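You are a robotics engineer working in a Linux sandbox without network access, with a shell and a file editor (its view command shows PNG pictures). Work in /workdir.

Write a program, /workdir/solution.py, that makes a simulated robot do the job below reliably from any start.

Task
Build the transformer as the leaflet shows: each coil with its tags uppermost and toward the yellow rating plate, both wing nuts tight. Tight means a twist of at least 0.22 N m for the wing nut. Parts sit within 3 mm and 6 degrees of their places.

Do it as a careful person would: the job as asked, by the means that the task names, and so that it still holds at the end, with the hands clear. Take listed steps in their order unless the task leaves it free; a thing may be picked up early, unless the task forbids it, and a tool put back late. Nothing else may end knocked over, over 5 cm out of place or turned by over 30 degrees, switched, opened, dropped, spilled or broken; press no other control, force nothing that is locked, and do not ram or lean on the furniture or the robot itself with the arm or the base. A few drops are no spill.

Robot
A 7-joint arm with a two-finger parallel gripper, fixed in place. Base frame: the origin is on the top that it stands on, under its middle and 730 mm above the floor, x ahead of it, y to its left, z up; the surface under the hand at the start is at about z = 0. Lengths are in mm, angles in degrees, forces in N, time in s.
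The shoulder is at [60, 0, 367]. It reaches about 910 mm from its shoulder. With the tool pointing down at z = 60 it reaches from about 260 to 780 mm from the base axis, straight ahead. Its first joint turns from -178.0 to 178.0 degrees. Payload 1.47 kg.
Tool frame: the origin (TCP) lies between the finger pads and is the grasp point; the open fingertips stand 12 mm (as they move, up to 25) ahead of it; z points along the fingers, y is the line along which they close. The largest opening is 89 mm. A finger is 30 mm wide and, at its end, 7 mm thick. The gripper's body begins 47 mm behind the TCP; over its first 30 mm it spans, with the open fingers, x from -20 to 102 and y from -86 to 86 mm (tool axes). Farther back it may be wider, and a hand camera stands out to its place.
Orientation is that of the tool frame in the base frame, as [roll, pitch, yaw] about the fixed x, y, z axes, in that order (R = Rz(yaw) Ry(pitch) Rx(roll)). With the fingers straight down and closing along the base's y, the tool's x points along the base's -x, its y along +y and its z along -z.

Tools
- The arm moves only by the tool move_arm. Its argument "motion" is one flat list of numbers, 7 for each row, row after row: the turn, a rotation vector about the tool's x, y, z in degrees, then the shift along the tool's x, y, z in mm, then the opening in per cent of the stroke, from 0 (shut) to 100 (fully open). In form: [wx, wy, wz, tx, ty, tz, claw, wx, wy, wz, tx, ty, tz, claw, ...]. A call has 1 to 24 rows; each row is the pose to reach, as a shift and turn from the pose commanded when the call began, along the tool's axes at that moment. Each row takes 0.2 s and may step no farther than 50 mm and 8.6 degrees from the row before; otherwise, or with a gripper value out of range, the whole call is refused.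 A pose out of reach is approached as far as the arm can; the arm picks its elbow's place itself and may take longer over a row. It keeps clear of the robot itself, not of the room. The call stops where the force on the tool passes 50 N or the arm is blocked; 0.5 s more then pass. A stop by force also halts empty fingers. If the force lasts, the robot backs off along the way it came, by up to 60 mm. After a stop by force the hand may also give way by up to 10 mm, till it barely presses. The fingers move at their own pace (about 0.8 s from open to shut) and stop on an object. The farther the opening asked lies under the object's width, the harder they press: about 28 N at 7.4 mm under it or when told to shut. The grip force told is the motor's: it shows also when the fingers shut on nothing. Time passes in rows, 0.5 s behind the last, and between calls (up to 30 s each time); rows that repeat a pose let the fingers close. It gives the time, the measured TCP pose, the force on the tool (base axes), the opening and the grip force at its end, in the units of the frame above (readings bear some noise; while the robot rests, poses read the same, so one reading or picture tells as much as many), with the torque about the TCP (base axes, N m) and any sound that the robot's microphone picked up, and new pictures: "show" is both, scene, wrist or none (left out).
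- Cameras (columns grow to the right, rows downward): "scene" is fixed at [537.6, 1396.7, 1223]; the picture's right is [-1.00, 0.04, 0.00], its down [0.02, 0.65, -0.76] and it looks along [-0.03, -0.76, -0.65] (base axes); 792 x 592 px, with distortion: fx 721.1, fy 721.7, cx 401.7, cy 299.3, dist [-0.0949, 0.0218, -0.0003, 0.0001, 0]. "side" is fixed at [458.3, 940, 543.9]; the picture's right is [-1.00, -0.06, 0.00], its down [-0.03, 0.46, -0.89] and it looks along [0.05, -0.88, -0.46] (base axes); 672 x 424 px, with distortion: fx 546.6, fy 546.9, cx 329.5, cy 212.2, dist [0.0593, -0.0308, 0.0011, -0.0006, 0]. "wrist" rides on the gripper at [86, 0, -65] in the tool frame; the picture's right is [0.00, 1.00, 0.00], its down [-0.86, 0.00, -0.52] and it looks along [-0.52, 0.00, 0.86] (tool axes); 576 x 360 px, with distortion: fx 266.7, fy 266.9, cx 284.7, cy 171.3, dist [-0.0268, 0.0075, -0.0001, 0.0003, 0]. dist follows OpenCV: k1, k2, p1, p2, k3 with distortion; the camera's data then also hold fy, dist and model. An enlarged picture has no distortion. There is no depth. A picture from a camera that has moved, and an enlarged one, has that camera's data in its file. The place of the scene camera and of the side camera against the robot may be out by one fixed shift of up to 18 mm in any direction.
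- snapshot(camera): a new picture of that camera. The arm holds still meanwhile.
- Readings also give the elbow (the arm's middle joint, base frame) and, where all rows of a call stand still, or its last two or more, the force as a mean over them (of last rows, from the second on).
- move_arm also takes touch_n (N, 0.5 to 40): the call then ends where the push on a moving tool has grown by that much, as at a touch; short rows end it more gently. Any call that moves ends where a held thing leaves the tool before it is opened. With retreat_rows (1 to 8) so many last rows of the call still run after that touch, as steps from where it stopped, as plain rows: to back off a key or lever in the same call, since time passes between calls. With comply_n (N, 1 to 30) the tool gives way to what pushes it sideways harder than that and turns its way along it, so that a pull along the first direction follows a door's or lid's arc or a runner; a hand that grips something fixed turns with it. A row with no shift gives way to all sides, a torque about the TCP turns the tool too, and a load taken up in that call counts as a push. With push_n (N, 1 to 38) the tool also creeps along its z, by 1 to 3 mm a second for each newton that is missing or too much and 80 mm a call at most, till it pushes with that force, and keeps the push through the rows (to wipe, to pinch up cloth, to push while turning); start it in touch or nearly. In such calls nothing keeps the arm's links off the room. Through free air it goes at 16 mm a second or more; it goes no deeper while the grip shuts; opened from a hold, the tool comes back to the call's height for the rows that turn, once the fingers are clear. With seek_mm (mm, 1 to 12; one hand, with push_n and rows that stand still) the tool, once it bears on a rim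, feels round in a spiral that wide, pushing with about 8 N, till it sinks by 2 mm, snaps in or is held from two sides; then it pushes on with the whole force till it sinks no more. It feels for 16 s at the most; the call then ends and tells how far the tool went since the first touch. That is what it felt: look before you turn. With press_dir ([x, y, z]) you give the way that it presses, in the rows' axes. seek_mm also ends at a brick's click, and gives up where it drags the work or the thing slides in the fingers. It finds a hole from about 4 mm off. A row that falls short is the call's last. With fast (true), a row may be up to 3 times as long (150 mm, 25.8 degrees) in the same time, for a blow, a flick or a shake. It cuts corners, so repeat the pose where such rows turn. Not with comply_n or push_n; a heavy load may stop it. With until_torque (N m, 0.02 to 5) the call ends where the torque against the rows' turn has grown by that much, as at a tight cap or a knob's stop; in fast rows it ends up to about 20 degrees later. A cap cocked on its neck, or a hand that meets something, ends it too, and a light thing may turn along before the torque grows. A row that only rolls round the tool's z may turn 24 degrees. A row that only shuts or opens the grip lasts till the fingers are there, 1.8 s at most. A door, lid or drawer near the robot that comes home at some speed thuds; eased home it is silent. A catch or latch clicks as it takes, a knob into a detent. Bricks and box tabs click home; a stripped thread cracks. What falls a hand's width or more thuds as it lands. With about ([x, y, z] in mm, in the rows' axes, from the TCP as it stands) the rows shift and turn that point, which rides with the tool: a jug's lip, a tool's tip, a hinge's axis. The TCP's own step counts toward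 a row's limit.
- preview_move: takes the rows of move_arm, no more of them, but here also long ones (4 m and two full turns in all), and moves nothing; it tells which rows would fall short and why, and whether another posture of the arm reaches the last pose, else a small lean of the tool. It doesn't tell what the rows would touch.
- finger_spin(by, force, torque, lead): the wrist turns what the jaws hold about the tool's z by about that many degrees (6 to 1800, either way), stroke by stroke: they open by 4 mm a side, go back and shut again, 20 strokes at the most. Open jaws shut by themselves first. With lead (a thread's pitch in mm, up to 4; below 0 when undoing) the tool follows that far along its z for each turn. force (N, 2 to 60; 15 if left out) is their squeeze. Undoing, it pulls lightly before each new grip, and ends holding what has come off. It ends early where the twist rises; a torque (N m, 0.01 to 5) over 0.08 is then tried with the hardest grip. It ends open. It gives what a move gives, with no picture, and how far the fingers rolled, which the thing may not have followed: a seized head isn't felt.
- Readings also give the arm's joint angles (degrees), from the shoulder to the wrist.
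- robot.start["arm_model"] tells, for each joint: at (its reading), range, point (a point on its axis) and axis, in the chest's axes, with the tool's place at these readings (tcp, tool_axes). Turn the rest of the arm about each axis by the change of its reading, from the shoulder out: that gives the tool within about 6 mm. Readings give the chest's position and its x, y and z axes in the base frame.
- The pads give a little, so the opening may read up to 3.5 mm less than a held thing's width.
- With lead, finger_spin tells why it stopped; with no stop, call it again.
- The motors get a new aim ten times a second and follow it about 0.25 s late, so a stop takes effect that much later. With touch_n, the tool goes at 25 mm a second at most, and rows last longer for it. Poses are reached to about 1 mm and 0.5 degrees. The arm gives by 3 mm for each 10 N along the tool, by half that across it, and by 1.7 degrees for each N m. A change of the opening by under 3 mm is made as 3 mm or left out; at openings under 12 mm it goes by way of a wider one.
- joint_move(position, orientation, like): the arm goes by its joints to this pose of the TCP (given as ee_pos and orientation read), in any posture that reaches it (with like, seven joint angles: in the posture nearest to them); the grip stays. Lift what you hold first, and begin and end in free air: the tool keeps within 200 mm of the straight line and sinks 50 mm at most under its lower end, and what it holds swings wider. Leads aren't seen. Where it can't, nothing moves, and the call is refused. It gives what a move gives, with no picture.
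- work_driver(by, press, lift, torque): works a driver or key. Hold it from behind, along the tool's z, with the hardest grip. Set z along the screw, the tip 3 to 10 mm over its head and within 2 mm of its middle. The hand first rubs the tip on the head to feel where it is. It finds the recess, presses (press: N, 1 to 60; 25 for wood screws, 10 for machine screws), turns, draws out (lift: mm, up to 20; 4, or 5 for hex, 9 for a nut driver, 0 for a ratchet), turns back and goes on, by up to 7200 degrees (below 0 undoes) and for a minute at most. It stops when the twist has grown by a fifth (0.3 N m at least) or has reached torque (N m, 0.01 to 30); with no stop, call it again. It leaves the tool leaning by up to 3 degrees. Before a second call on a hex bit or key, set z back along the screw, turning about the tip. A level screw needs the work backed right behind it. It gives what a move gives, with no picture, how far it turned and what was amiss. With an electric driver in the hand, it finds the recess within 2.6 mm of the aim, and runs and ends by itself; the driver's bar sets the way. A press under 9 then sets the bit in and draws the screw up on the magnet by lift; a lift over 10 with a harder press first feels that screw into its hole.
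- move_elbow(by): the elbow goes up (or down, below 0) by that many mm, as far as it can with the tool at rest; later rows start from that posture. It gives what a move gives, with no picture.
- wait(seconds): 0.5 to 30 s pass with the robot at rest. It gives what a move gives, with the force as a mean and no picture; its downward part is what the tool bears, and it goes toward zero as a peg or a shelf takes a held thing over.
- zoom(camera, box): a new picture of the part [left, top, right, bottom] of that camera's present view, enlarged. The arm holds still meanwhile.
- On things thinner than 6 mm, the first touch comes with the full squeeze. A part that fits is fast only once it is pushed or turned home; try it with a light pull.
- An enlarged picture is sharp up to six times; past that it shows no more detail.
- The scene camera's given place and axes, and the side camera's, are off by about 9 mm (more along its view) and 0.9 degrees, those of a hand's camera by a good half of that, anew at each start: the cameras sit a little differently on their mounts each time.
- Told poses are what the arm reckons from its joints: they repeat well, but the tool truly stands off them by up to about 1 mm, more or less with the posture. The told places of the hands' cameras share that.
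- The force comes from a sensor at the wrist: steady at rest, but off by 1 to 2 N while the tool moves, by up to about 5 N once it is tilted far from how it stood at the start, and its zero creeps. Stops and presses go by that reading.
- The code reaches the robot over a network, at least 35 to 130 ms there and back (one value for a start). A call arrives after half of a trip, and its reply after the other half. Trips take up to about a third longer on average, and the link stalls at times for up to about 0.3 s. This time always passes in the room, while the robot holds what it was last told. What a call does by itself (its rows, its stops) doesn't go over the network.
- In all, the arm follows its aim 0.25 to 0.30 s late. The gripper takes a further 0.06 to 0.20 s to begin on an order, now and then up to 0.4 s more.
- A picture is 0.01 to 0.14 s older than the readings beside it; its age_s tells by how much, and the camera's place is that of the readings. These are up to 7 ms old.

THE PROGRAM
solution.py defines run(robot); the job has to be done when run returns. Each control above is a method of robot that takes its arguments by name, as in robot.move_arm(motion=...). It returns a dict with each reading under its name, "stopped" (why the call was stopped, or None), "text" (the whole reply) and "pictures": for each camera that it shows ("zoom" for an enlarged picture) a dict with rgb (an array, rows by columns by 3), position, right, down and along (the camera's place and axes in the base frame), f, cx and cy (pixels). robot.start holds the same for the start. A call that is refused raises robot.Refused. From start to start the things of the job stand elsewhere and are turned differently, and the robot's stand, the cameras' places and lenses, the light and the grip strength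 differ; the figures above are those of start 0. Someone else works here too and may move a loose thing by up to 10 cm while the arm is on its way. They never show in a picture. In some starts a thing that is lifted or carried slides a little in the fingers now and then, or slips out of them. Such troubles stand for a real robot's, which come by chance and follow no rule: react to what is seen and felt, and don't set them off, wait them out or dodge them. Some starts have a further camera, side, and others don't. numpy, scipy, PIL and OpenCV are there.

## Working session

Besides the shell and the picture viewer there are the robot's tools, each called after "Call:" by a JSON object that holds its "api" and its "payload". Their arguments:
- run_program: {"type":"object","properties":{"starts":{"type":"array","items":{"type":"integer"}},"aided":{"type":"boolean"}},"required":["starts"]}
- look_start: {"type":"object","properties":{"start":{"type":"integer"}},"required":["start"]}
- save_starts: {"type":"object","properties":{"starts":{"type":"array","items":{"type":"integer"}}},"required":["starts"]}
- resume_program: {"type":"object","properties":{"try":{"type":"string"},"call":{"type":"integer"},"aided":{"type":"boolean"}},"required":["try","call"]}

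Start 0 reads:
time_s: 0.0
ee_pos: [461.4, -33.4, 277.1]
orientation: [-180.0, 0.0, -180.0]
force: [0.0, 0.0, 0.0]
moment: [0.0, 0.0, 0.0]
width: 88.8
grasp_force: 0.0
joint angles: [77.6, -39.9, -73.1, 132.7, -41.6, 67.4, -152.0]
elbow: [70.9, -183.0, 602.0]
chest position: [0.0, -0.0, 367.1]
chest axes: [[1.0, 0.0002, 0.0], [-0.0002, 1.0, 0.0], [0.0, 0.0, 1.0]]
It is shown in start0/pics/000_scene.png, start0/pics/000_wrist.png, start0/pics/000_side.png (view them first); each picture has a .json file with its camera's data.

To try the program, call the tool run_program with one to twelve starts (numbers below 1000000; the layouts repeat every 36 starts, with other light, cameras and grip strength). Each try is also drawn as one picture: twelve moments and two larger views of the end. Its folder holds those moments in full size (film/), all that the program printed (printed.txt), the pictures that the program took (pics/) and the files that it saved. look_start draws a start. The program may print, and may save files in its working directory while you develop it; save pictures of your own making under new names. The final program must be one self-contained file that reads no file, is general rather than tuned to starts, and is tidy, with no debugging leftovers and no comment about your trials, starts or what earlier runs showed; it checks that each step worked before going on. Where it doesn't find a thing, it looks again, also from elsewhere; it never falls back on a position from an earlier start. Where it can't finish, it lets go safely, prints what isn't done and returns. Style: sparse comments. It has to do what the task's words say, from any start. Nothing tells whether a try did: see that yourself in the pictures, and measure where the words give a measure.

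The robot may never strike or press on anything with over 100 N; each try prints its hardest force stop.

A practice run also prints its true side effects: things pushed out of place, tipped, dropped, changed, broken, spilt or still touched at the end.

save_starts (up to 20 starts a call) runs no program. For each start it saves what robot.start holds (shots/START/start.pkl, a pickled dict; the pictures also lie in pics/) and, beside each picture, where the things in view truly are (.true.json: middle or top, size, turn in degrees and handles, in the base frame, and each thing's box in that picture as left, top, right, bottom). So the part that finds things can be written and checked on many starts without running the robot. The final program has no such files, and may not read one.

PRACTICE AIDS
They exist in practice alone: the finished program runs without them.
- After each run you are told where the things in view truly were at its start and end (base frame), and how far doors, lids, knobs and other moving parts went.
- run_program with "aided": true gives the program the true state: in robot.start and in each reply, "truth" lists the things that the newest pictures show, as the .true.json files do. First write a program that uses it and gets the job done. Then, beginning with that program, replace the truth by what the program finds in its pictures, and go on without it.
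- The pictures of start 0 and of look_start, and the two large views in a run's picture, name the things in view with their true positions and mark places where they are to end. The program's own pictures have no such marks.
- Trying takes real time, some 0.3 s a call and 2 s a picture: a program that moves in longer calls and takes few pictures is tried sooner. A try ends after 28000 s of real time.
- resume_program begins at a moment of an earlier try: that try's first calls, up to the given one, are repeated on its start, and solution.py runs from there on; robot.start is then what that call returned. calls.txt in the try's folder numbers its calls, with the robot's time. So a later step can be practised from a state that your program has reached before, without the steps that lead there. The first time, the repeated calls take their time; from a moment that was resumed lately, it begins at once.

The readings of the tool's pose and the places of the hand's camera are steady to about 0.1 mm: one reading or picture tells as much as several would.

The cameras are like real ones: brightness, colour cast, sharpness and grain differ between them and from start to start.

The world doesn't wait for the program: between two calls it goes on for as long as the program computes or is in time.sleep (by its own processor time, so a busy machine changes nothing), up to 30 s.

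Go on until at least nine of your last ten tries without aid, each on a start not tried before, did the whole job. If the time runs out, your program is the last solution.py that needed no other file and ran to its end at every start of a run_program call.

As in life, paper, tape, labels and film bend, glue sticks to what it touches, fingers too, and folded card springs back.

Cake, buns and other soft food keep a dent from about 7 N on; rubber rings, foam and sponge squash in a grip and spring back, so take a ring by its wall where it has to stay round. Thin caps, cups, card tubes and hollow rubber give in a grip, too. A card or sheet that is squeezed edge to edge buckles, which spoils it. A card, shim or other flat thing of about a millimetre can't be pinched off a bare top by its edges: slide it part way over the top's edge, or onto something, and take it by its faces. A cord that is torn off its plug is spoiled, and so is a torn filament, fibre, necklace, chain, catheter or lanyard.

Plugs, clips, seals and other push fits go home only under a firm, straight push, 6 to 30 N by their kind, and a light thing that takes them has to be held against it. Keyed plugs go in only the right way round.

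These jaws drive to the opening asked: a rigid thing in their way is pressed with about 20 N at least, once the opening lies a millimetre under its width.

```bash
cd /workdir; ls -laR . | head -50; cat start0/pics/*.json; nproc; free -g; python3 -c "import sys, cv2, numpy, scipy; print(sys.version, cv2.__version__, numpy.__version__, scipy.__version__)"
```

```text
.:
total 16
drwxr-xr-x  4 agent agent 4096 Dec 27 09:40 .
drwxr-xr-x 22 root  root  4096 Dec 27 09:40 ..
drwxr-xr-x  2 agent agent 4096 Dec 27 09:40 pics
drwxr-xr-x  3 agent agent 4096 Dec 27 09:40 start0

./pics:
total 8
drwxr-xr-x 2 agent agent 4096 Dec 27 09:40 .
drwxr-xr-x 4 agent agent 4096 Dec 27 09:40 ..

./start0:
total 12
drwxr-xr-x 3 agent agent 4096 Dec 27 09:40 .
drwxr-xr-x 4 agent agent 4096 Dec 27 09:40 ..
drwxr-xr-x 2 agent agent 4096 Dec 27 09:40 pics

./start0/pics:
total 1368
drwxr-xr-x 2 agent agent   4096 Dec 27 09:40 .
drwxr-xr-x 3 agent agent   4096 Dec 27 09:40 ..
-rw-r--r-- 1 agent agent    274 Jan  1  1970 000_scene.json
-rw-r--r-- 1 agent agent 686949 Jan  1  1970 000_scene.png
-rw-r--r-- 1 agent agent    274 Jan  1  1970 000_side.json
-rw-r--r-- 1 agent agent 382215 Jan  1  1970 000_side.png
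-rw-r--r-- 1 agent agent    271 Jan  1  1970 000_wrist.json
-rw-r--r-- 1 agent agent 305828 Jan  1  1970 000_wrist.png
{"position": [537.6, 1396.7, 1223.0], "right": [-0.9994, 0.035, 0.0], "down": [0.0228, 0.6506, -0.7591], "along": [-0.0265, -0.7586, -0.651], "f": 721.1, "cx": 401.7, "cy": 299.3, "fy": 721.7, "dist": [-0.0949, 0.0218, -0.0003, 0.0001, 0], "model": "radial", "age_s": 0.047}{"position": [458.3, 940.0, 543.9], "right": [-0.9982, -0.0592, 0.0], "down": [-0.0275, 0.4637, -0.8856], "along": [0.0524, -0.884, -0.4645], "f": 546.6, "cx": 329.5, "cy": 212.2, "fy": 546.9, "dist": [0.0593, -0.0308, 0.0011, -0.0006, 0], "model": "radial", "age_s": 0.068}{"position": [374.4, -33.3, 341.0], "right": [0.0004, 1.0, 0.0014], "down": [0.8544, -0.0011, 0.5197], "along": [0.5197, 0.0009, -0.8544], "f": 266.7, "cx": 284.7, "cy": 171.3, "fy": 266.9, "dist": [-0.0268, 0.0075, -0.0001, 0.0003, 0], "model": "radial", "age_s": 0.028}2
               total        used        free      shared  buff/cache   available
Mem:               3           0           3           0           0           3
Swap:              0           0           0
3.13.15 (main, Aug  5 2026, 12:25:43) [GCC 15.3.0] 4.12.0 2.3.5 1.16.1
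```

View /workdir/start0/pics/000_scene.png

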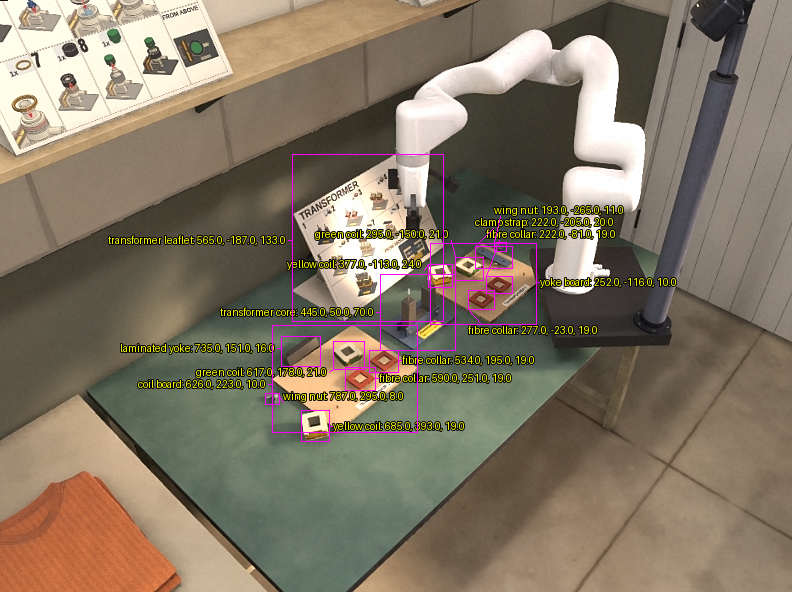

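View /workdir/start0/pics/000_wrist.png

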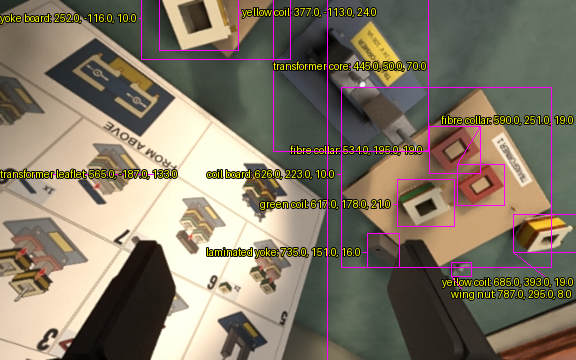

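View /workdir/start0/pics/000_side.png

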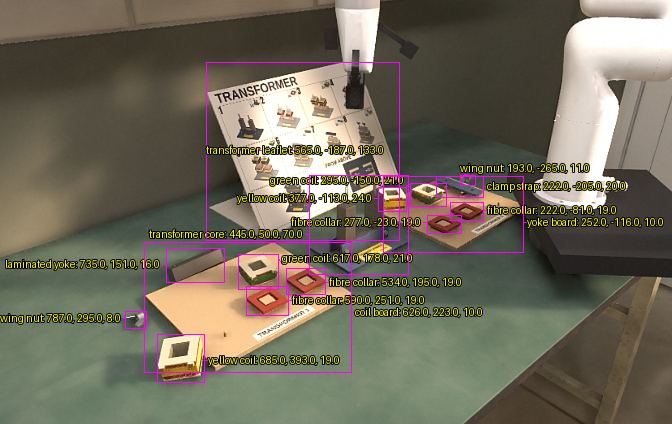

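Call:
{"api": "save_starts", "payload": {"starts": [0,1,2,3,4,5,6,7,8,9,10,11,12,13,14,15,16,17,18,19]}}

```text
shots/0: start.pkl, pics/000_scene.true.json, pics/000_wrist.true.json, pics/000_side.true.json
shots/1: start.pkl, pics/000_scene.true.json, pics/000_wrist.true.json, pics/000_side.true.json
shots/2: start.pkl, pics/000_scene.true.json, pics/000_wrist.true.json, pics/000_side.true.json
shots/3: start.pkl, pics/000_scene.true.json, pics/000_wrist.true.json, pics/000_side.true.json
shots/4: start.pkl, pics/000_scene.true.json, pics/000_wrist.true.json, pics/000_side.true.json
shots/5: start.pkl, pics/000_scene.true.json, pics/000_wrist.true.json, pics/000_side.true.json
shots/6: start.pkl, pics/000_scene.true.json, pics/000_wrist.true.json, pics/000_side.true.json
shots/7: start.pkl, pics/000_scene.true.json, pics/000_wrist.true.json, pics/000_side.true.json
shots/8: start.pkl, pics/000_scene.true.json, pics/000_wrist.true.json, pics/000_side.true.json
shots/9: start.pkl, pics/000_scene.true.json, pics/000_wrist.true.json, pics/000_side.true.json
shots/10: start.pkl, pics/000_scene.true.json, pics/000_wrist.true.json, pics/000_side.true.json
shots/11: start.pkl, pics/000_scene.true.json, pics/000_wrist.true.json, pics/000_side.true.json
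shots/12: start.pkl, pics/000_scene.true.json, pics/000_wrist.true.json, pics/000_side.true.json
shots/13: start.pkl, pics/000_scene.true.json, pics/000_wrist.true.json, pics/000_side.true.json
shots/14: start.pkl, pics/000_scene.true.json, pics/000_wrist.true.json, pics/000_side.true.json
shots/15: start.pkl, pics/000_scene.true.json, pics/000_wrist.true.json, pics/000_side.true.json
shots/16: start.pkl, pics/000_scene.true.json, pics/000_wrist.true.json, pics/000_side.true.json
shots/17: start.pkl, pics/000_scene.true.json, pics/000_wrist.true.json, pics/000_side.true.json
shots/18: start.pkl, pics/000_scene.true.json, pics/000_wrist.true.json, pics/000_side.true.json
shots/19: start.pkl, pics/000_scene.true.json, pics/000_wrist.true.json, pics/000_side.true.json
```

Call:
{"api": "look_start", "payload": {"start": 1}}

```text
time_s: 0.0
ee_pos: [379.9, 94.7, 371.3]
orientation: [179.8, 0.0, 180.0]
force: [0.0, 0.0, 0.0]
moment: [0.0, 0.0, 0.0]
width: 88.8
grasp_force: 0.0
joint angles: [74.4, -43.0, -44.1, 134.5, -28.7, 80.4, -135.8]
elbow: [49.1, -175.9, 606.8]
chest position: [0.1, -0.0, 367.2]
chest axes: [[1.0, -0.0002, 0.0], [0.0002, 1.0, 0.0], [0.0, 0.0, 1.0]]
pictures: runs/002_start1/pics/000_scene.png, runs/002_start1/pics/000_wrist.png, runs/002_start1/pics/000_side.png
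```

Call:
{"api": "save_starts", "payload": {"starts": [20,21,22,23,24,25,26,27,28,29,30,31,32,33,34,35]}}

```text
shots/20: start.pkl, pics/000_scene.true.json, pics/000_wrist.true.json, pics/000_side.true.json
shots/21: start.pkl, pics/000_scene.true.json, pics/000_wrist.true.json, pics/000_side.true.json
shots/22: start.pkl, pics/000_scene.true.json, pics/000_wrist.true.json, pics/000_side.true.json
shots/23: start.pkl, pics/000_scene.true.json, pics/000_wrist.true.json, pics/000_side.true.json
shots/24: start.pkl, pics/000_scene.true.json, pics/000_wrist.true.json, pics/000_side.true.json
shots/25: start.pkl, pics/000_scene.true.json, pics/000_wrist.true.json, pics/000_side.true.json
shots/26: start.pkl, pics/000_scene.true.json, pics/000_wrist.true.json, pics/000_side.true.json
shots/27: start.pkl, pics/000_scene.true.json, pics/000_wrist.true.json, pics/000_side.true.json
shots/28: start.pkl, pics/000_scene.true.json, pics/000_wrist.true.json, pics/000_side.true.json
shots/29: start.pkl, pics/000_scene.true.json, pics/000_wrist.true.json, pics/000_side.true.json
shots/30: start.pkl, pics/000_scene.true.json, pics/000_wrist.true.json, pics/000_side.true.json
shots/31: start.pkl, pics/000_scene.true.json, pics/000_wrist.true.json, pics/000_side.true.json
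shots/32: start.pkl, pics/000_scene.true.json, pics/000_wrist.true.json, pics/000_side.true.json
shots/33: start.pkl, pics/000_scene.true.json, pics/000_wrist.true.json, pics/000_side.true.json
shots/34: start.pkl, pics/000_scene.true.json, pics/000_wrist.true.json, pics/000_side.true.json
shots/35: start.pkl, pics/000_scene.true.json, pics/000_wrist.true.json, pics/000_side.true.json
```

```bash
cd /workdir; ls shots/0 shots/0/pics; cat shots/0/pics/000_scene.true.json; python3 -c "
import pickle
d=pickle.load(open('shots/0/start.pkl','rb'))
for k,v in d.items():
    if k=='pictures':
        for c,p in v.items(): print(c,{a:(b if a!='rgb' else b.shape) for a,b in p.items()})
    else: print(k,v)
"
```

```text
shots/0:
pics
start.pkl

shots/0/pics:
000_scene.json
000_scene.png
000_scene.true.json
000_side.json
000_side.png
000_side.true.json
000_wrist.json
000_wrist.png
000_wrist.true.json
{"time_s": 0.0, "things": [{"name": "fibre collar", "centre": [534.0, 195.0, 19.0], "size": [48.0, 48.0, 6.0], "yaw": -135.0, "tilt": 0, "foot_top_z": [16.0, 22.0], "box": [369, 350, 398, 372]}, {"name": "fibre collar", "centre": [590.0, 251.0, 19.0], "size": [48.0, 48.0, 6.0], "yaw": -135.0, "tilt": 0, "foot_top_z": [16.0, 22.0], "box": [345, 367, 375, 390]}, {"name": "yellow coil", "centre": [685.0, 393.0, 19.0], "size": [50.0, 61.0, 30.0], "yaw": -172.0, "tilt": 8, "foot_top_z": [-1.0, 40.0], "box": [301, 410, 329, 441]}, {"name": "green coil", "centre": [617.0, 178.0, 21.0], "size": [50.0, 61.0, 24.0], "yaw": -144.0, "tilt": 0, "foot_top_z": [9.0, 33.0], "box": [333, 341, 364, 369]}, {"name": "fibre collar", "centre": [277.0, -23.0, 19.0], "size": [48.0, 48.0, 6.0], "yaw": -133.0, "tilt": 0, "foot_top_z": [16.0, 22.0], "box": [468, 290, 494, 309]}, {"name": "fibre collar", "centre":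 [222.0, -81.0, 19.0], "size": [48.0, 48.0, 6.0], "yaw": -133.0, "tilt": 0, "foot_top_z": [16.0, 22.0], "box": [486, 276, 512, 293]}, {"name": "yellow coil", "centre": [377.0, -113.0, 24.0], "size": [50.0, 61.0, 30.0], "yaw": -167.0, "tilt": 0, "foot_top_z": [9.0, 39.0], "box": [428, 264, 452, 287]}, {"name": "green coil", "centre": [295.0, -150.0, 21.0], "size": [50.0, 61.0, 24.0], "yaw": -133.0, "tilt": 0, "foot_top_z": [9.0, 33.0], "box": [455, 257, 483, 280]}, {"name": "laminated yoke", "centre": [735.0, 151.0, 16.0], "size": [97.0, 25.0, 24.0], "yaw": 48.0, "tilt": 21, "foot_top_z": [0.0, 31.0], "box": [281, 336, 320, 366]}, {"name": "clamp strap", "centre": [222.0, -205.0, 20.0], "size": [112.0, 30.0, 5.0], "yaw": -43.0, "tilt": 0, "foot_top_z": [17.0, 22.0], "box": [475, 246, 512, 268]}, {"name": "wing nut", "centre": [787.0, 295.0, 8.0], "size": [38.0, 15.0, 21.0], "yaw": 141.0, "tilt": 90, "foot_top_z": [0.0, 15.0], "box": [265, 393, 279, 404]}, {"name": "wing nut", "centre": [193.0, -265.0, 11.0], "size": [38.0, 15.0, 21.0], "yaw": -160.0, "tilt": 0, "foot_top_z": [0.0, 21.0], "box": [494, 242, 506, 251]}, {"name": "transformer core", "centre": [445.0, 50.0, 70.0], "size": [160.0, 110.0, 141.0], "yaw": -135.0, "tilt": 0, "foot_top_z": [0.0, 141.0], "box": [380, 274, 455, 350]}, {"name": "transformer leaflet", "centre": [565.0, -187.0, 133.0], "size": [420.0, 193.0, 265.0], "yaw": -132.0, "tilt": 0, "foot_top_z": [0.0, 265.0], "box": [292, 154, 443, 321]}, {"name": "yoke board", "centre": [252.0, -116.0, 10.0], "size": [260.0, 220.0, 20.0], "yaw": -133.0, "tilt": 0, "foot_top_z": [0.0, 20.0], "box": [430, 243, 536, 324]}, {"name": "coil board", "centre": [626.0, 223.0, 10.0], "size": [260.0, 220.0, 20.0], "yaw": -135.0, "tilt": 0, "foot_top_z": [0.0, 20.0], "box":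 [272, 325, 417, 432]}]}stopped None
text time_s: 0.0
ee_pos: [461.4, -33.4, 277.1]
orientation: [-180.0, 0.0, -180.0]
force: [0.0, 0.0, 0.0]
moment: [0.0, 0.0, 0.0]
width: 88.8
grasp_force: 0.0
joint angles: [77.6, -39.9, -73.1, 132.7, -41.6, 67.4, -152.0]
elbow: [70.9, -183.0, 602.0]
chest position: [0.0, -0.0, 367.1]
chest axes: [[1.0, 0.0002, 0.0], [-0.0002, 1.0, 0.0], [0.0, 0.0, 1.0]]
time_s 0.0
ee_pos [461.4, -33.4, 277.1]
orientation [-180.0, 0.0, -180.0]
force [0.0, 0.0, 0.0]
moment [0.0, 0.0, 0.0]
width 88.8
grasp_force 0.0
joint angles [77.6, -39.9, -73.1, 132.7, -41.6, 67.4, -152.0]
elbow [70.9, -183.0, 602.0]
chest position [0.0, -0.0, 367.1]
chest axes [[1.0, 0.0002, 0.0], [-0.0002, 1.0, 0.0], [0.0, 0.0, 1.0]]
scene {'position': array([ 537.6, 1396.7, 1223. ]), 'right': array([-0.9994,  0.035 ,  0.    ]), 'down': array([ 0.0228,  0.6506, -0.7591]), 'along': array([-0.0265, -0.7586, -0.651 ]), 'f': 721.1, 'cx': 401.7, 'cy': 299.3, 'fy': 721.7, 'dist': array([-0.0949,  0.0218, -0.0003,  0.0001,  0.    ]), 'model': 'radial', 'age_s': 0.047, 'rgb': (592, 792, 3)}
wrist {'position': array([374.4, -33.3, 341. ]), 'right': array([4.0e-04, 1.0e+00, 1.4e-03]), 'down': array([ 0.8544, -0.0011,  0.5197]), 'along': array([ 0.5197,  0.0009, -0.8544]), 'f': 266.7, 'cx': 284.7, 'cy': 171.3, 'fy': 266.9, 'dist': array([-0.0268,  0.0075, -0.0001,  0.0003,  0.    ]), 'model': 'radial', 'age_s': 0.028, 'rgb': (360, 576, 3)}
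side {'position': array([458.3, 940. , 543.9]), 'right': array([-0.9982, -0.0592,  0.    ]), 'down': array([-0.0275,  0.4637, -0.8856]), 'along': array([ 0.0524, -0.884 , -0.4645]), 'f': 546.6, 'cx': 329.5, 'cy': 212.2, 'fy': 546.9, 'dist': array([ 0.0593, -0.0308,  0.0011, -0.0006,  0.    ]), 'model': 'radial', 'age_s': 0.068, 'rgb': (424, 672, 3)}
arm_model {'at': [77.57, -39.89, -73.08, 132.74, -41.62, 67.4, -151.99], 'range': [[-175.0, 175.0], [-116.0, 118.0], [-175.0, 175.0], [-3.0, 181.0], [-175.0, 175.0], [-95.0, 178.0], [-175.0, 175.0]], 'point': [[60.0, 0.0, 0.0], [60.0, 0.0, 0.0], [19.5, -183.5, 224.9], [71.1, -182.9, 234.7], [394.1, -69.2, 156.7], [394.1, -69.2, 156.7], [461.3, -33.5, 59.8]], 'axis': [[0.0, 0.0, 1.0], [-0.9766, 0.2153, 0.0], [-0.1381, -0.6263, 0.7673], [-0.1262, 0.7795, 0.6135], [0.8152, 0.434, -0.3837], [-0.4698, 0.8828, 0.0003], [0.0005, 0.0006, -1.0]], 'slides': [False, False, False, False, False, False, False], 'tcp': [461.3, -33.4, -90.0], 'tool_axes': [[-1.0, -0.0003, -0.0005], [-0.0003, 1.0, 0.0006], [0.0005, 0.0006, -1.0]]}
```

View /workdir/runs/002_start1/pics/000_scene.png

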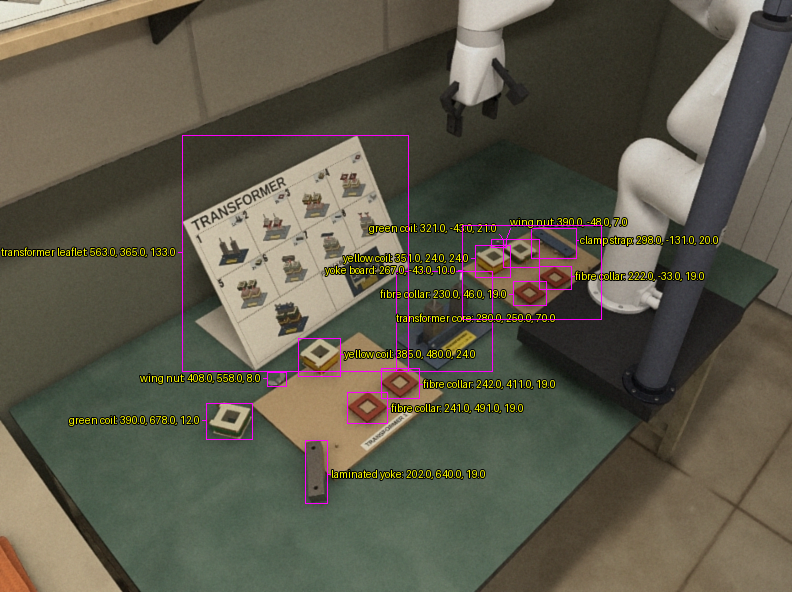

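```bash
cd /workdir; cat > tab.py <<'E'
import json,glob,pickle,numpy as np
for s in range(36):
    T={}
    for c in ('scene','side','wrist'):
        try: t=json.load(open(f'shots/{s}/pics/000_{c}.true.json'))
        except Exception as e: continue
        for th in t['things']:
            T[(th['name'],tuple(th['centre']))]=th
    d=pickle.load(open(f'shots/{s}/start.pkl','rb'))
    print('== start',s,d['ee_pos'],list(d['pictures'].keys()),len(T))
    for k in sorted(T):
        th=T[k]
        if th['name'] in('fibre collar',) and th['tilt']==0 and th['centre'][2]==19: continue
        print('  ',th['name'],th['centre'],'r=%d'%np.hypot(*th['centre'][:2]),th['size'],th['yaw'],th['tilt'],th['foot_top_z'],{a:b for a,b in th.items() if a not in('name','centre','size','yaw','tilt','foot_top_z','box')} or '')
E
python3 tab.py > tab.txt; head -150 tab.txt
```

```text
== start 0 [461.4, -33.4, 277.1] ['scene', 'wrist', 'side'] 16
   clamp strap [222.0, -205.0, 20.0] r=302 [112.0, 30.0, 5.0] -43.0 0 [17.0, 22.0] 
   coil board [626.0, 223.0, 10.0] r=664 [260.0, 220.0, 20.0] -135.0 0 [0.0, 20.0] 
   green coil [295.0, -150.0, 21.0] r=330 [50.0, 61.0, 24.0] -133.0 0 [9.0, 33.0] 
   green coil [617.0, 178.0, 21.0] r=642 [50.0, 61.0, 24.0] -144.0 0 [9.0, 33.0] 
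   laminated yoke [735.0, 151.0, 16.0] r=750 [97.0, 25.0, 24.0] 48.0 21 [0.0, 31.0] 
   transformer core [445.0, 50.0, 70.0] r=447 [160.0, 110.0, 141.0] -135.0 0 [0.0, 141.0] 
   transformer leaflet [565.0, -187.0, 133.0] r=595 [420.0, 193.0, 265.0] -132.0 0 [0.0, 265.0] 
   wing nut [193.0, -265.0, 11.0] r=327 [38.0, 15.0, 21.0] -160.0 0 [0.0, 21.0] 
   wing nut [787.0, 295.0, 8.0] r=840 [38.0, 15.0, 21.0] 141.0 90 [0.0, 15.0] 
   yellow coil [377.0, -113.0, 24.0] r=393 [50.0, 61.0, 30.0] -167.0 0 [9.0, 39.0] 
   yellow coil [685.0, 393.0, 19.0] r=789 [50.0, 61.0, 30.0] -172.0 8 [-1.0, 40.0] 
   yoke board [252.0, -116.0, 10.0] r=277 [260.0, 220.0, 20.0] -133.0 0 [0.0, 20.0] 
== start 1 [379.9, 94.7, 371.3] ['scene', 'wrist', 'side'] 15
   clamp strap [298.0, -131.0, 20.0] r=325 [112.0, 30.0, 5.0] -6.0 0 [17.0, 22.0] 
   green coil [321.0, -43.0, 21.0] r=323 [50.0, 61.0, 24.0] -96.0 0 [9.0, 33.0] 
   green coil [390.0, 678.0, 12.0] r=782 [50.0, 61.0, 24.0] 120.0 0 [0.0, 24.0] 
   laminated yoke [202.0, 640.0, 19.0] r=671 [97.0, 25.0, 24.0] -37.0 10 [0.0, 37.0] 
   transformer core [280.0, 250.0, 70.0] r=375 [160.0, 110.0, 141.0] -90.0 0 [0.0, 141.0] 
   transformer leaflet [563.0, 365.0, 133.0] r=670 [420.0, 193.0, 265.0] -88.0 0 [0.0, 265.0] 
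   wing nut [390.0, -48.0, 7.0] r=392 [38.0, 15.0, 21.0] -137.0 88 [-6.0, 21.0] 
   wing nut [408.0, 558.0, 8.0] r=691 [38.0, 15.0, 21.0] 92.0 90 [0.0, 15.0] 
   yellow coil [351.0, 24.0, 24.0] r=351 [50.0, 61.0, 30.0] 83.0 0 [9.0, 39.0] 
   yellow coil [385.0, 480.0, 24.0] r=615 [50.0, 61.0, 30.0] -174.0 0 [9.0, 39.0] 
   yoke board [267.0, -43.0, 10.0] r=270 [260.0, 220.0, 20.0] -96.0 0 [0.0, 20.0] 
== start 2 [453.5, 91.9, 268.2] ['scene', 'wrist', 'side'] 14
   clamp strap [99.0, -361.0, 20.0] r=374 [112.0, 30.0, 5.0] -45.0 0 [17.0, 22.0] 
   coil board [484.0, 81.0, 10.0] r=490 [260.0, 220.0, 20.0] -135.0 0 [0.0, 20.0] 
   green coil [173.0, -307.0, 21.0] r=352 [50.0, 61.0, 24.0] -135.0 0 [9.0, 33.0] 
   green coil [567.0, 200.0, 19.0] r=601 [50.0, 61.0, 24.0] -29.0 11 [0.0, 38.0] 
   laminated yoke [643.0, 97.0, 21.0] r=650 [97.0, 25.0, 24.0] 25.0 0 [9.0, 33.0] 
   transformer core [304.0, -92.0, 70.0] r=317 [160.0, 110.0, 141.0] -135.0 0 [0.0, 141.0] 
   wing nut [98.0, -446.0, 8.0] r=456 [38.0, 15.0, 21.0] 150.0 90 [0.0, 15.0] 
   wing nut [487.0, 139.0, 17.0] r=506 [38.0, 15.0, 21.0] 122.0 90 [9.0, 24.0] 
   yellow coil [278.0, -301.0, 21.0] r=409 [50.0, 61.0, 30.0] -127.0 11 [0.0, 43.0] 
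   yellow coil [572.0, -18.0, 20.0] r=572 [50.0, 61.0, 30.0] 97.0 10 [-1.0, 42.0] 
== start 3 [134.3, -403.8, 274.1] ['scene', 'wrist', 'side'] 15
   clamp strap [99.0, -361.0, 20.0] r=374 [112.0, 30.0, 5.0] -45.0 0 [17.0, 22.0] 
   green coil [173.0, -307.0, 21.0] r=352 [50.0, 61.0, 24.0] -135.0 0 [9.0, 33.0] 
   green coil [595.0, 75.0, 21.0] r=599 [50.0, 61.0, 24.0] 58.0 0 [9.0, 33.0] 
   laminated yoke [578.0, 196.0, 21.0] r=610 [97.0, 25.0, 24.0] 59.0 0 [9.0, 33.0] 
   transformer core [304.0, -92.0, 70.0] r=317 [160.0, 110.0, 141.0] -135.0 0 [0.0, 141.0] 
   transformer leaflet [387.0, -365.0, 133.0] r=531 [420.0, 193.0, 265.0] -141.0 0 [0.0, 265.0] 
   wing nut [25.0, -286.0, 20.0] r=287 [38.0, 15.0, 21.0] -135.0 0 [9.0, 30.0] 
   wing nut [393.0, 151.0, 8.0] r=421 [38.0, 15.0, 21.0] -59.0 86 [-6.0, 22.0] 
   yellow coil [39.0, -437.0, 15.0] r=438 [50.0, 61.0, 30.0] 27.0 0 [0.0, 30.0] 
   yellow coil [500.0, 29.0, 24.0] r=500 [50.0, 61.0, 30.0] -91.0 0 [9.0, 39.0] 
   yoke board [131.0, -272.0, 10.0] r=301 [260.0, 220.0, 20.0] -135.0 0 [0.0, 20.0] 
== start 4 [311.2, -216.4, 340.7] ['scene', 'wrist', 'side'] 15
   clamp strap [109.0, -312.0, 20.0] r=330 [112.0, 30.0, 5.0] -46.0 0 [17.0, 22.0] 
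   green coil [184.0, -260.0, 21.0] r=318 [50.0, 61.0, 24.0] -136.0 0 [9.0, 33.0] 
   green coil [669.0, 227.0, 12.0] r=706 [50.0, 61.0, 24.0] 149.0 0 [0.0, 24.0] 
   laminated yoke [685.0, 103.0, 18.0] r=692 [97.0, 25.0, 24.0] -104.0 10 [0.0, 36.0] 
   transformer core [339.0, -57.0, 70.0] r=343 [160.0, 110.0, 141.0] -135.0 0 [0.0, 141.0] 
   transformer leaflet [536.0, -285.0, 133.0] r=607 [420.0, 193.0, 265.0] -136.0 0 [0.0, 265.0] 
   wing nut [67.0, -389.0, 8.0] r=394 [38.0, 15.0, 21.0] -72.0 90 [0.0, 15.0] 
   wing nut [533.0, 295.0, 8.0] r=609 [38.0, 15.0, 21.0] -7.0 90 [0.0, 15.0] 
   yellow coil [241.0, -205.0, 24.0] r=316 [50.0, 61.0, 30.0] -136.0 0 [9.0, 39.0] 
   yellow coil [545.0, -30.0, 22.0] r=545 [50.0, 61.0, 30.0] 1.0 13 [-2.0, 45.0] 
   yoke board [142.0, -224.0, 10.0] r=265 [260.0, 220.0, 20.0] -136.0 0 [0.0, 20.0] 
== start 5 [462.5, 22.8, 275.6] ['scene', 'wrist', 'side'] 15
   clamp strap [104.0, -370.0, 20.0] r=384 [112.0, 30.0, 5.0] -41.0 0 [17.0, 22.0] 
   coil board [484.0, 81.0, 10.0] r=490 [260.0, 220.0, 20.0] -135.0 0 [0.0, 20.0] 
   green coil [210.0, -356.0, 21.0] r=413 [50.0, 61.0, 24.0] 89.0 0 [9.0, 33.0] 
   green coil [547.0, 136.0, 21.0] r=563 [50.0, 61.0, 24.0] 33.0 0 [9.0, 33.0] 
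   laminated yoke [597.0, 212.0, 17.0] r=633 [97.0, 25.0, 24.0] 0.0 6 [0.0, 33.0] 
   transformer core [304.0, -92.0, 70.0] r=317 [160.0, 110.0, 141.0] -135.0 0 [0.0, 141.0] 
   transformer leaflet [547.0, -235.0, 133.0] r=595 [420.0, 193.0, 265.0] -129.0 0 [0.0, 265.0] 
   wing nut [105.0, -437.0, 8.0] r=449 [38.0, 15.0, 21.0] 112.0 83 [-7.0, 23.0] 
   wing nut [541.0, 23.0, 16.0] r=541 [38.0, 15.0, 21.0] 114.0 90 [4.0, 29.0] 
   yellow coil [227.0, -252.0, 24.0] r=339 [50.0, 61.0, 30.0] -131.0 0 [9.0, 39.0] 
   yellow coil [360.0, 130.0, 22.0] r=382 [50.0, 61.0, 30.0] 55.0 12 [0.0, 44.0] 
== start 6 [455.4, 279.3, 296.6] ['scene', 'wrist', 'side'] 14
   clamp strap [170.0, -290.0, 20.0] r=336 [112.0, 30.0, 5.0] -45.0 0 [17.0, 22.0] 
   coil board [555.0, 152.0, 10.0] r=575 [260.0, 220.0, 20.0] -135.0 0 [0.0, 20.0] 
   green coil [244.0, -236.0, 21.0] r=339 [50.0, 61.0, 24.0] -135.0 0 [9.0, 33.0] 
   green coil [598.0, 343.0, 12.0] r=689 [50.0, 61.0, 24.0] -44.0 0 [0.0, 24.0] 
   laminated yoke [636.0, 191.0, 21.0] r=664 [97.0, 25.0, 24.0] -45.0 0 [9.0, 33.0] 
   transformer core [375.0, -21.0, 70.0] r=375 [160.0, 110.0, 141.0] -135.0 0 [0.0, 141.0] 
   wing nut [111.0, -356.0, 8.0] r=372 [38.0, 15.0, 21.0] 14.0 90 [0.0, 15.0] 
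   wing nut [590.0, 169.0, 17.0] r=613 [38.0, 15.0, 21.0] 67.0 90 [9.0, 24.0] 
   yellow coil [335.0, -209.0, 24.0] r=394 [50.0, 61.0, 30.0] -157.0 0 [9.0, 39.0] 
   yellow coil [596.0, 88.0, 24.0] r=602 [50.0, 61.0, 30.0] -37.0 0 [9.0, 39.0] 
== start 7 [329.2, -322.7, 310.8] ['scene', 'wrist', 'side'] 15
   clamp strap [149.0, -284.0, 20.0] r=320 [112.0, 30.0, 5.0] -41.0 0 [17.0, 22.0] 
   green coil [220.0, -226.0, 21.0] r=315 [50.0, 61.0, 24.0] -131.0 0 [9.0, 33.0] 
   green coil [682.0, 93.0, 17.0] r=688 [50.0, 61.0, 24.0] -19.0 10 [-1.0, 36.0] 
   laminated yoke [619.0, 187.0, 21.0] r=646 [97.0, 25.0, 24.0] -60.0 0 [9.0, 33.0] 
   transformer core [375.0, -21.0, 70.0] r=375 [160.0, 110.0, 141.0] -135.0 0 [0.0, 141.0] 
   transformer leaflet [480.0, -292.0, 133.0] r=561 [420.0, 193.0, 265.0] -141.0 0 [0.0, 265.0] 
   wing nut [170.0, -371.0, 8.0] r=408 [38.0, 15.0, 21.0] 75.0 82 [-7.0, 24.0] 
   wing nut [648.0, 278.0, 7.0] r=705 [38.0, 15.0, 21.0] 109.0 117 [-5.0, 18.0] 
   yellow coil [272.0, -166.0, 24.0] r=318 [50.0, 61.0, 30.0] -131.0 0 [9.0, 39.0] 
   yellow coil [563.0, 68.0, 24.0] r=567 [50.0, 61.0, 30.0] -44.0 0 [9.0, 39.0] 
   yoke board [175.0, -194.0, 10.0] r=261 [260.0, 220.0, 20.0] -131.0 0 [0.0, 20.0] 
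== start 8 [350.0, -218.0, 311.9] ['scene', 'wrist', 'side'] 15
   clamp strap [170.0, -219.0, 20.0] r=277 [112.0, 30.0, 5.0] -45.0 0 [17.0, 22.0] 
   green coil [278.0, -197.0, 21.0] r=340 [50.0, 61.0, 24.0] -56.0 0 [9.0, 33.0] 
   green coil [646.0, 239.0, 21.0] r=688 [50.0, 61.0, 24.0] -133.0 0 [9.0, 33.0] 
   laminated yoke [729.0, 297.0, 12.0] r=787 [97.0, 25.0, 24.0] 136.0 0 [0.0, 24.0] 
   transformer core [375.0, 50.0, 70.0] r=378 [160.0, 110.0, 141.0] -135.0 0 [0.0, 141.0] 
   transformer leaflet [498.0, -239.0, 133.0] r=552 [420.0, 193.0, 265.0] -134.0 0 [0.0, 265.0] 
   wing nut [137.0, -285.0, 8.0] r=316 [38.0, 15.0, 21.0] -51.0 90 [0.0, 15.0] 
   wing nut [441.0, 253.0, 17.0] r=508 [38.0, 15.0, 21.0] 169.0 90 [9.0, 24.0] 
   yellow coil [300.0, -109.0, 24.0] r=319 [50.0, 61.0, 30.0] -135.0 0 [9.0, 39.0] 
   yellow coil [672.0, 154.0, 20.0] r=689 [50.0, 61.0, 30.0] -53.0 11 [0.0, 40.0] 
   yoke board [202.0, -131.0, 10.0] r=240 [260.0, 220.0, 20.0] -135.0 0 [0.0, 20.0] 
== start 9 [451.5, -18.8, 365.8] ['scene', 'wrist', 'side'] 15
   clamp strap [99.0, -290.0, 20.0] r=306 [112.0, 30.0, 5.0] -45.0 0 [17.0, 22.0] 
   coil board [492.0, 146.0, 10.0] r=513 [260.0, 220.0, 20.0] -134.0 0 [0.0, 20.0] 
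   green coil [208.0, -266.0, 21.0] r=337 [50.0, 61.0, 24.0] -160.0 0 [9.0, 33.0] 
   green coil [649.0, 199.0, 18.0] r=678 [50.0, 61.0, 24.0] -95.0 10 [0.0, 37.0] 
   laminated yoke [492.0, 312.0, 20.0] r=582 [97.0, 25.0, 24.0] -178.0 11 [0.0, 40.0] 
   transformer core [304.0, -21.0, 70.0] r=304 [160.0, 110.0, 141.0] -135.0 0 [0.0, 141.0] 
   transformer leaflet [475.0, -256.0, 133.0] r=539 [420.0, 193.0, 265.0] -139.0 0 [0.0, 265.0] 
   wing nut [63.0, -352.0, 8.0] r=357 [38.0, 15.0, 21.0] 131.0 90 [0.0, 15.0] 
   wing nut [514.0, 100.0, 17.0] r=523 [38.0, 15.0, 21.0] 117.0 90 [9.0, 24.0] 
   yellow coil [229.0, -180.0, 24.0] r=291 [50.0, 61.0, 30.0] -135.0 0 [9.0, 39.0] 
   yellow coil [461.0, 48.0, 24.0] r=463 [50.0, 61.0, 30.0] -62.0 0 [9.0, 39.0] 
== start 10 [372.3, -238.3, 276.4] ['scene', 'wrist', 'side'] 15
   clamp strap [205.0, -255.0, 20.0] r=327 [112.0, 30.0, 5.0] -45.0 0 [17.0, 22.0] 
   green coil [315.0, -258.0, 18.0] r=407 [50.0, 61.0, 24.0] 36.0 17 [-3.0, 40.0] 
   green coil [702.0, 321.0, 12.0] r=771 [50.0, 61.0, 24.0] -9.0 0 [0.0, 24.0] 
   laminated yoke [755.0, 168.0, 18.0] r=773 [97.0, 25.0, 24.0] -174.0 9 [0.0, 36.0] 
   transformer core [410.0, 14.0, 70.0] r=410 [160.0, 110.0, 141.0] -135.0 0 [0.0, 141.0] 
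   transformer leaflet [635.0, -158.0, 133.0] r=654 [420.0, 193.0, 265.0] -137.0 0 [0.0, 265.0] 
   wing nut [117.0, -283.0, 8.0] r=306 [38.0, 15.0, 21.0] 91.0 90 [0.0, 15.0] 
   wing nut [630.0, 173.0, 17.0] r=653 [38.0, 15.0, 21.0] 89.0 90 [9.0, 24.0] 
   yellow coil [185.0, -329.0, 21.0] r=377 [50.0, 61.0, 30.0] -169.0 9 [0.0, 41.0] 
   yellow coil [569.0, 89.0, 24.0] r=575 [50.0, 61.0, 30.0] -135.0 0 [9.0, 39.0] 
   yoke board [237.0, -166.0, 10.0] r=289 [260.0, 220.0, 20.0] -135.0 0 [0.0, 20.0] 
== start 11 [451.3, -104.7, 281.4] ['scene', 'wrist', 'side'] 16
   clamp strap [158.0, -289.0, 20.0] r=329 [112.0, 30.0, 5.0] -52.0 0 [17.0, 22.0] 
   coil board [555.0, 152.0, 10.0] r=575 [260.0, 220.0, 20.0] -135.0 0 [0.0, 20.0] 
   green coil [237.0, -245.0, 21.0] r=340 [50.0, 61.0, 24.0] -142.0 0 [9.0, 33.0] 
   green coil [590.0, 110.0, 21.0] r=600 [50.0, 61.0, 24.0] -135.0 0 [9.0, 33.0] 
   laminated yoke [645.0, 153.0, 21.0] r=662 [97.0, 25.0, 24.0] -45.0 0 [9.0, 33.0] 
   transformer core [375.0, -21.0, 70.0] r=375 [160.0, 110.0, 141.0] -135.0 0 [0.0, 141.0] 
   transformer leaflet [531.0, -245.0, 133.0] r=584 [420.0, 193.0, 265.0] -136.0 0 [0.0, 265.0] 
   wing nut [93.0, -206.0, 20.0] r=226 [38.0, 15.0, 21.0] -142.0 0 [9.0, 30.0] 
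   wing nut [582.0, 354.0, 8.0] r=681 [38.0, 15.0, 21.0] 101.0 90 [0.0, 15.0] 
   yellow coil [301.0, -196.0, 24.0] r=359 [50.0, 61.0, 30.0] -142.0 0 [9.0, 39.0] 
   yellow coil [717.0, 205.0, 20.0] r=745 [50.0, 61.0, 30.0] 85.0 10 [-1.0, 42.0] 
   yoke board [200.0, -205.0, 10.0] r=286 [260.0, 220.0, 20.0] -142.0 0 [0.0, 20.0] 
== start 12 [113.3, -488.2, 328.9] ['scene', 'wrist', 'side'] 15
   clamp strap [15.0, -325.0, 20.0] r=325 [112.0, 30.0, 5.0] -90.0 0 [17.0, 22.0] 
   green coil [105.0, -340.0, 21.0] r=355 [50.0, 61.0, 24.0] -180.0 0 [9.0, 33.0] 
   green coil [769.0, -173.0, 12.0] r=788 [50.0, 61.0, 24.0] 43.0 0 [0.0, 24.0] 
   laminated yoke [740.0, -406.0, 18.0] r=844 [97.0, 25.0, 24.0] -11.0 18 [0.0, 36.0] 
   transformer core [350.0, -280.0, 70.0] r=448 [160.0, 110.0, 141.0] -180.0 0 [0.0, 141.0] 
```

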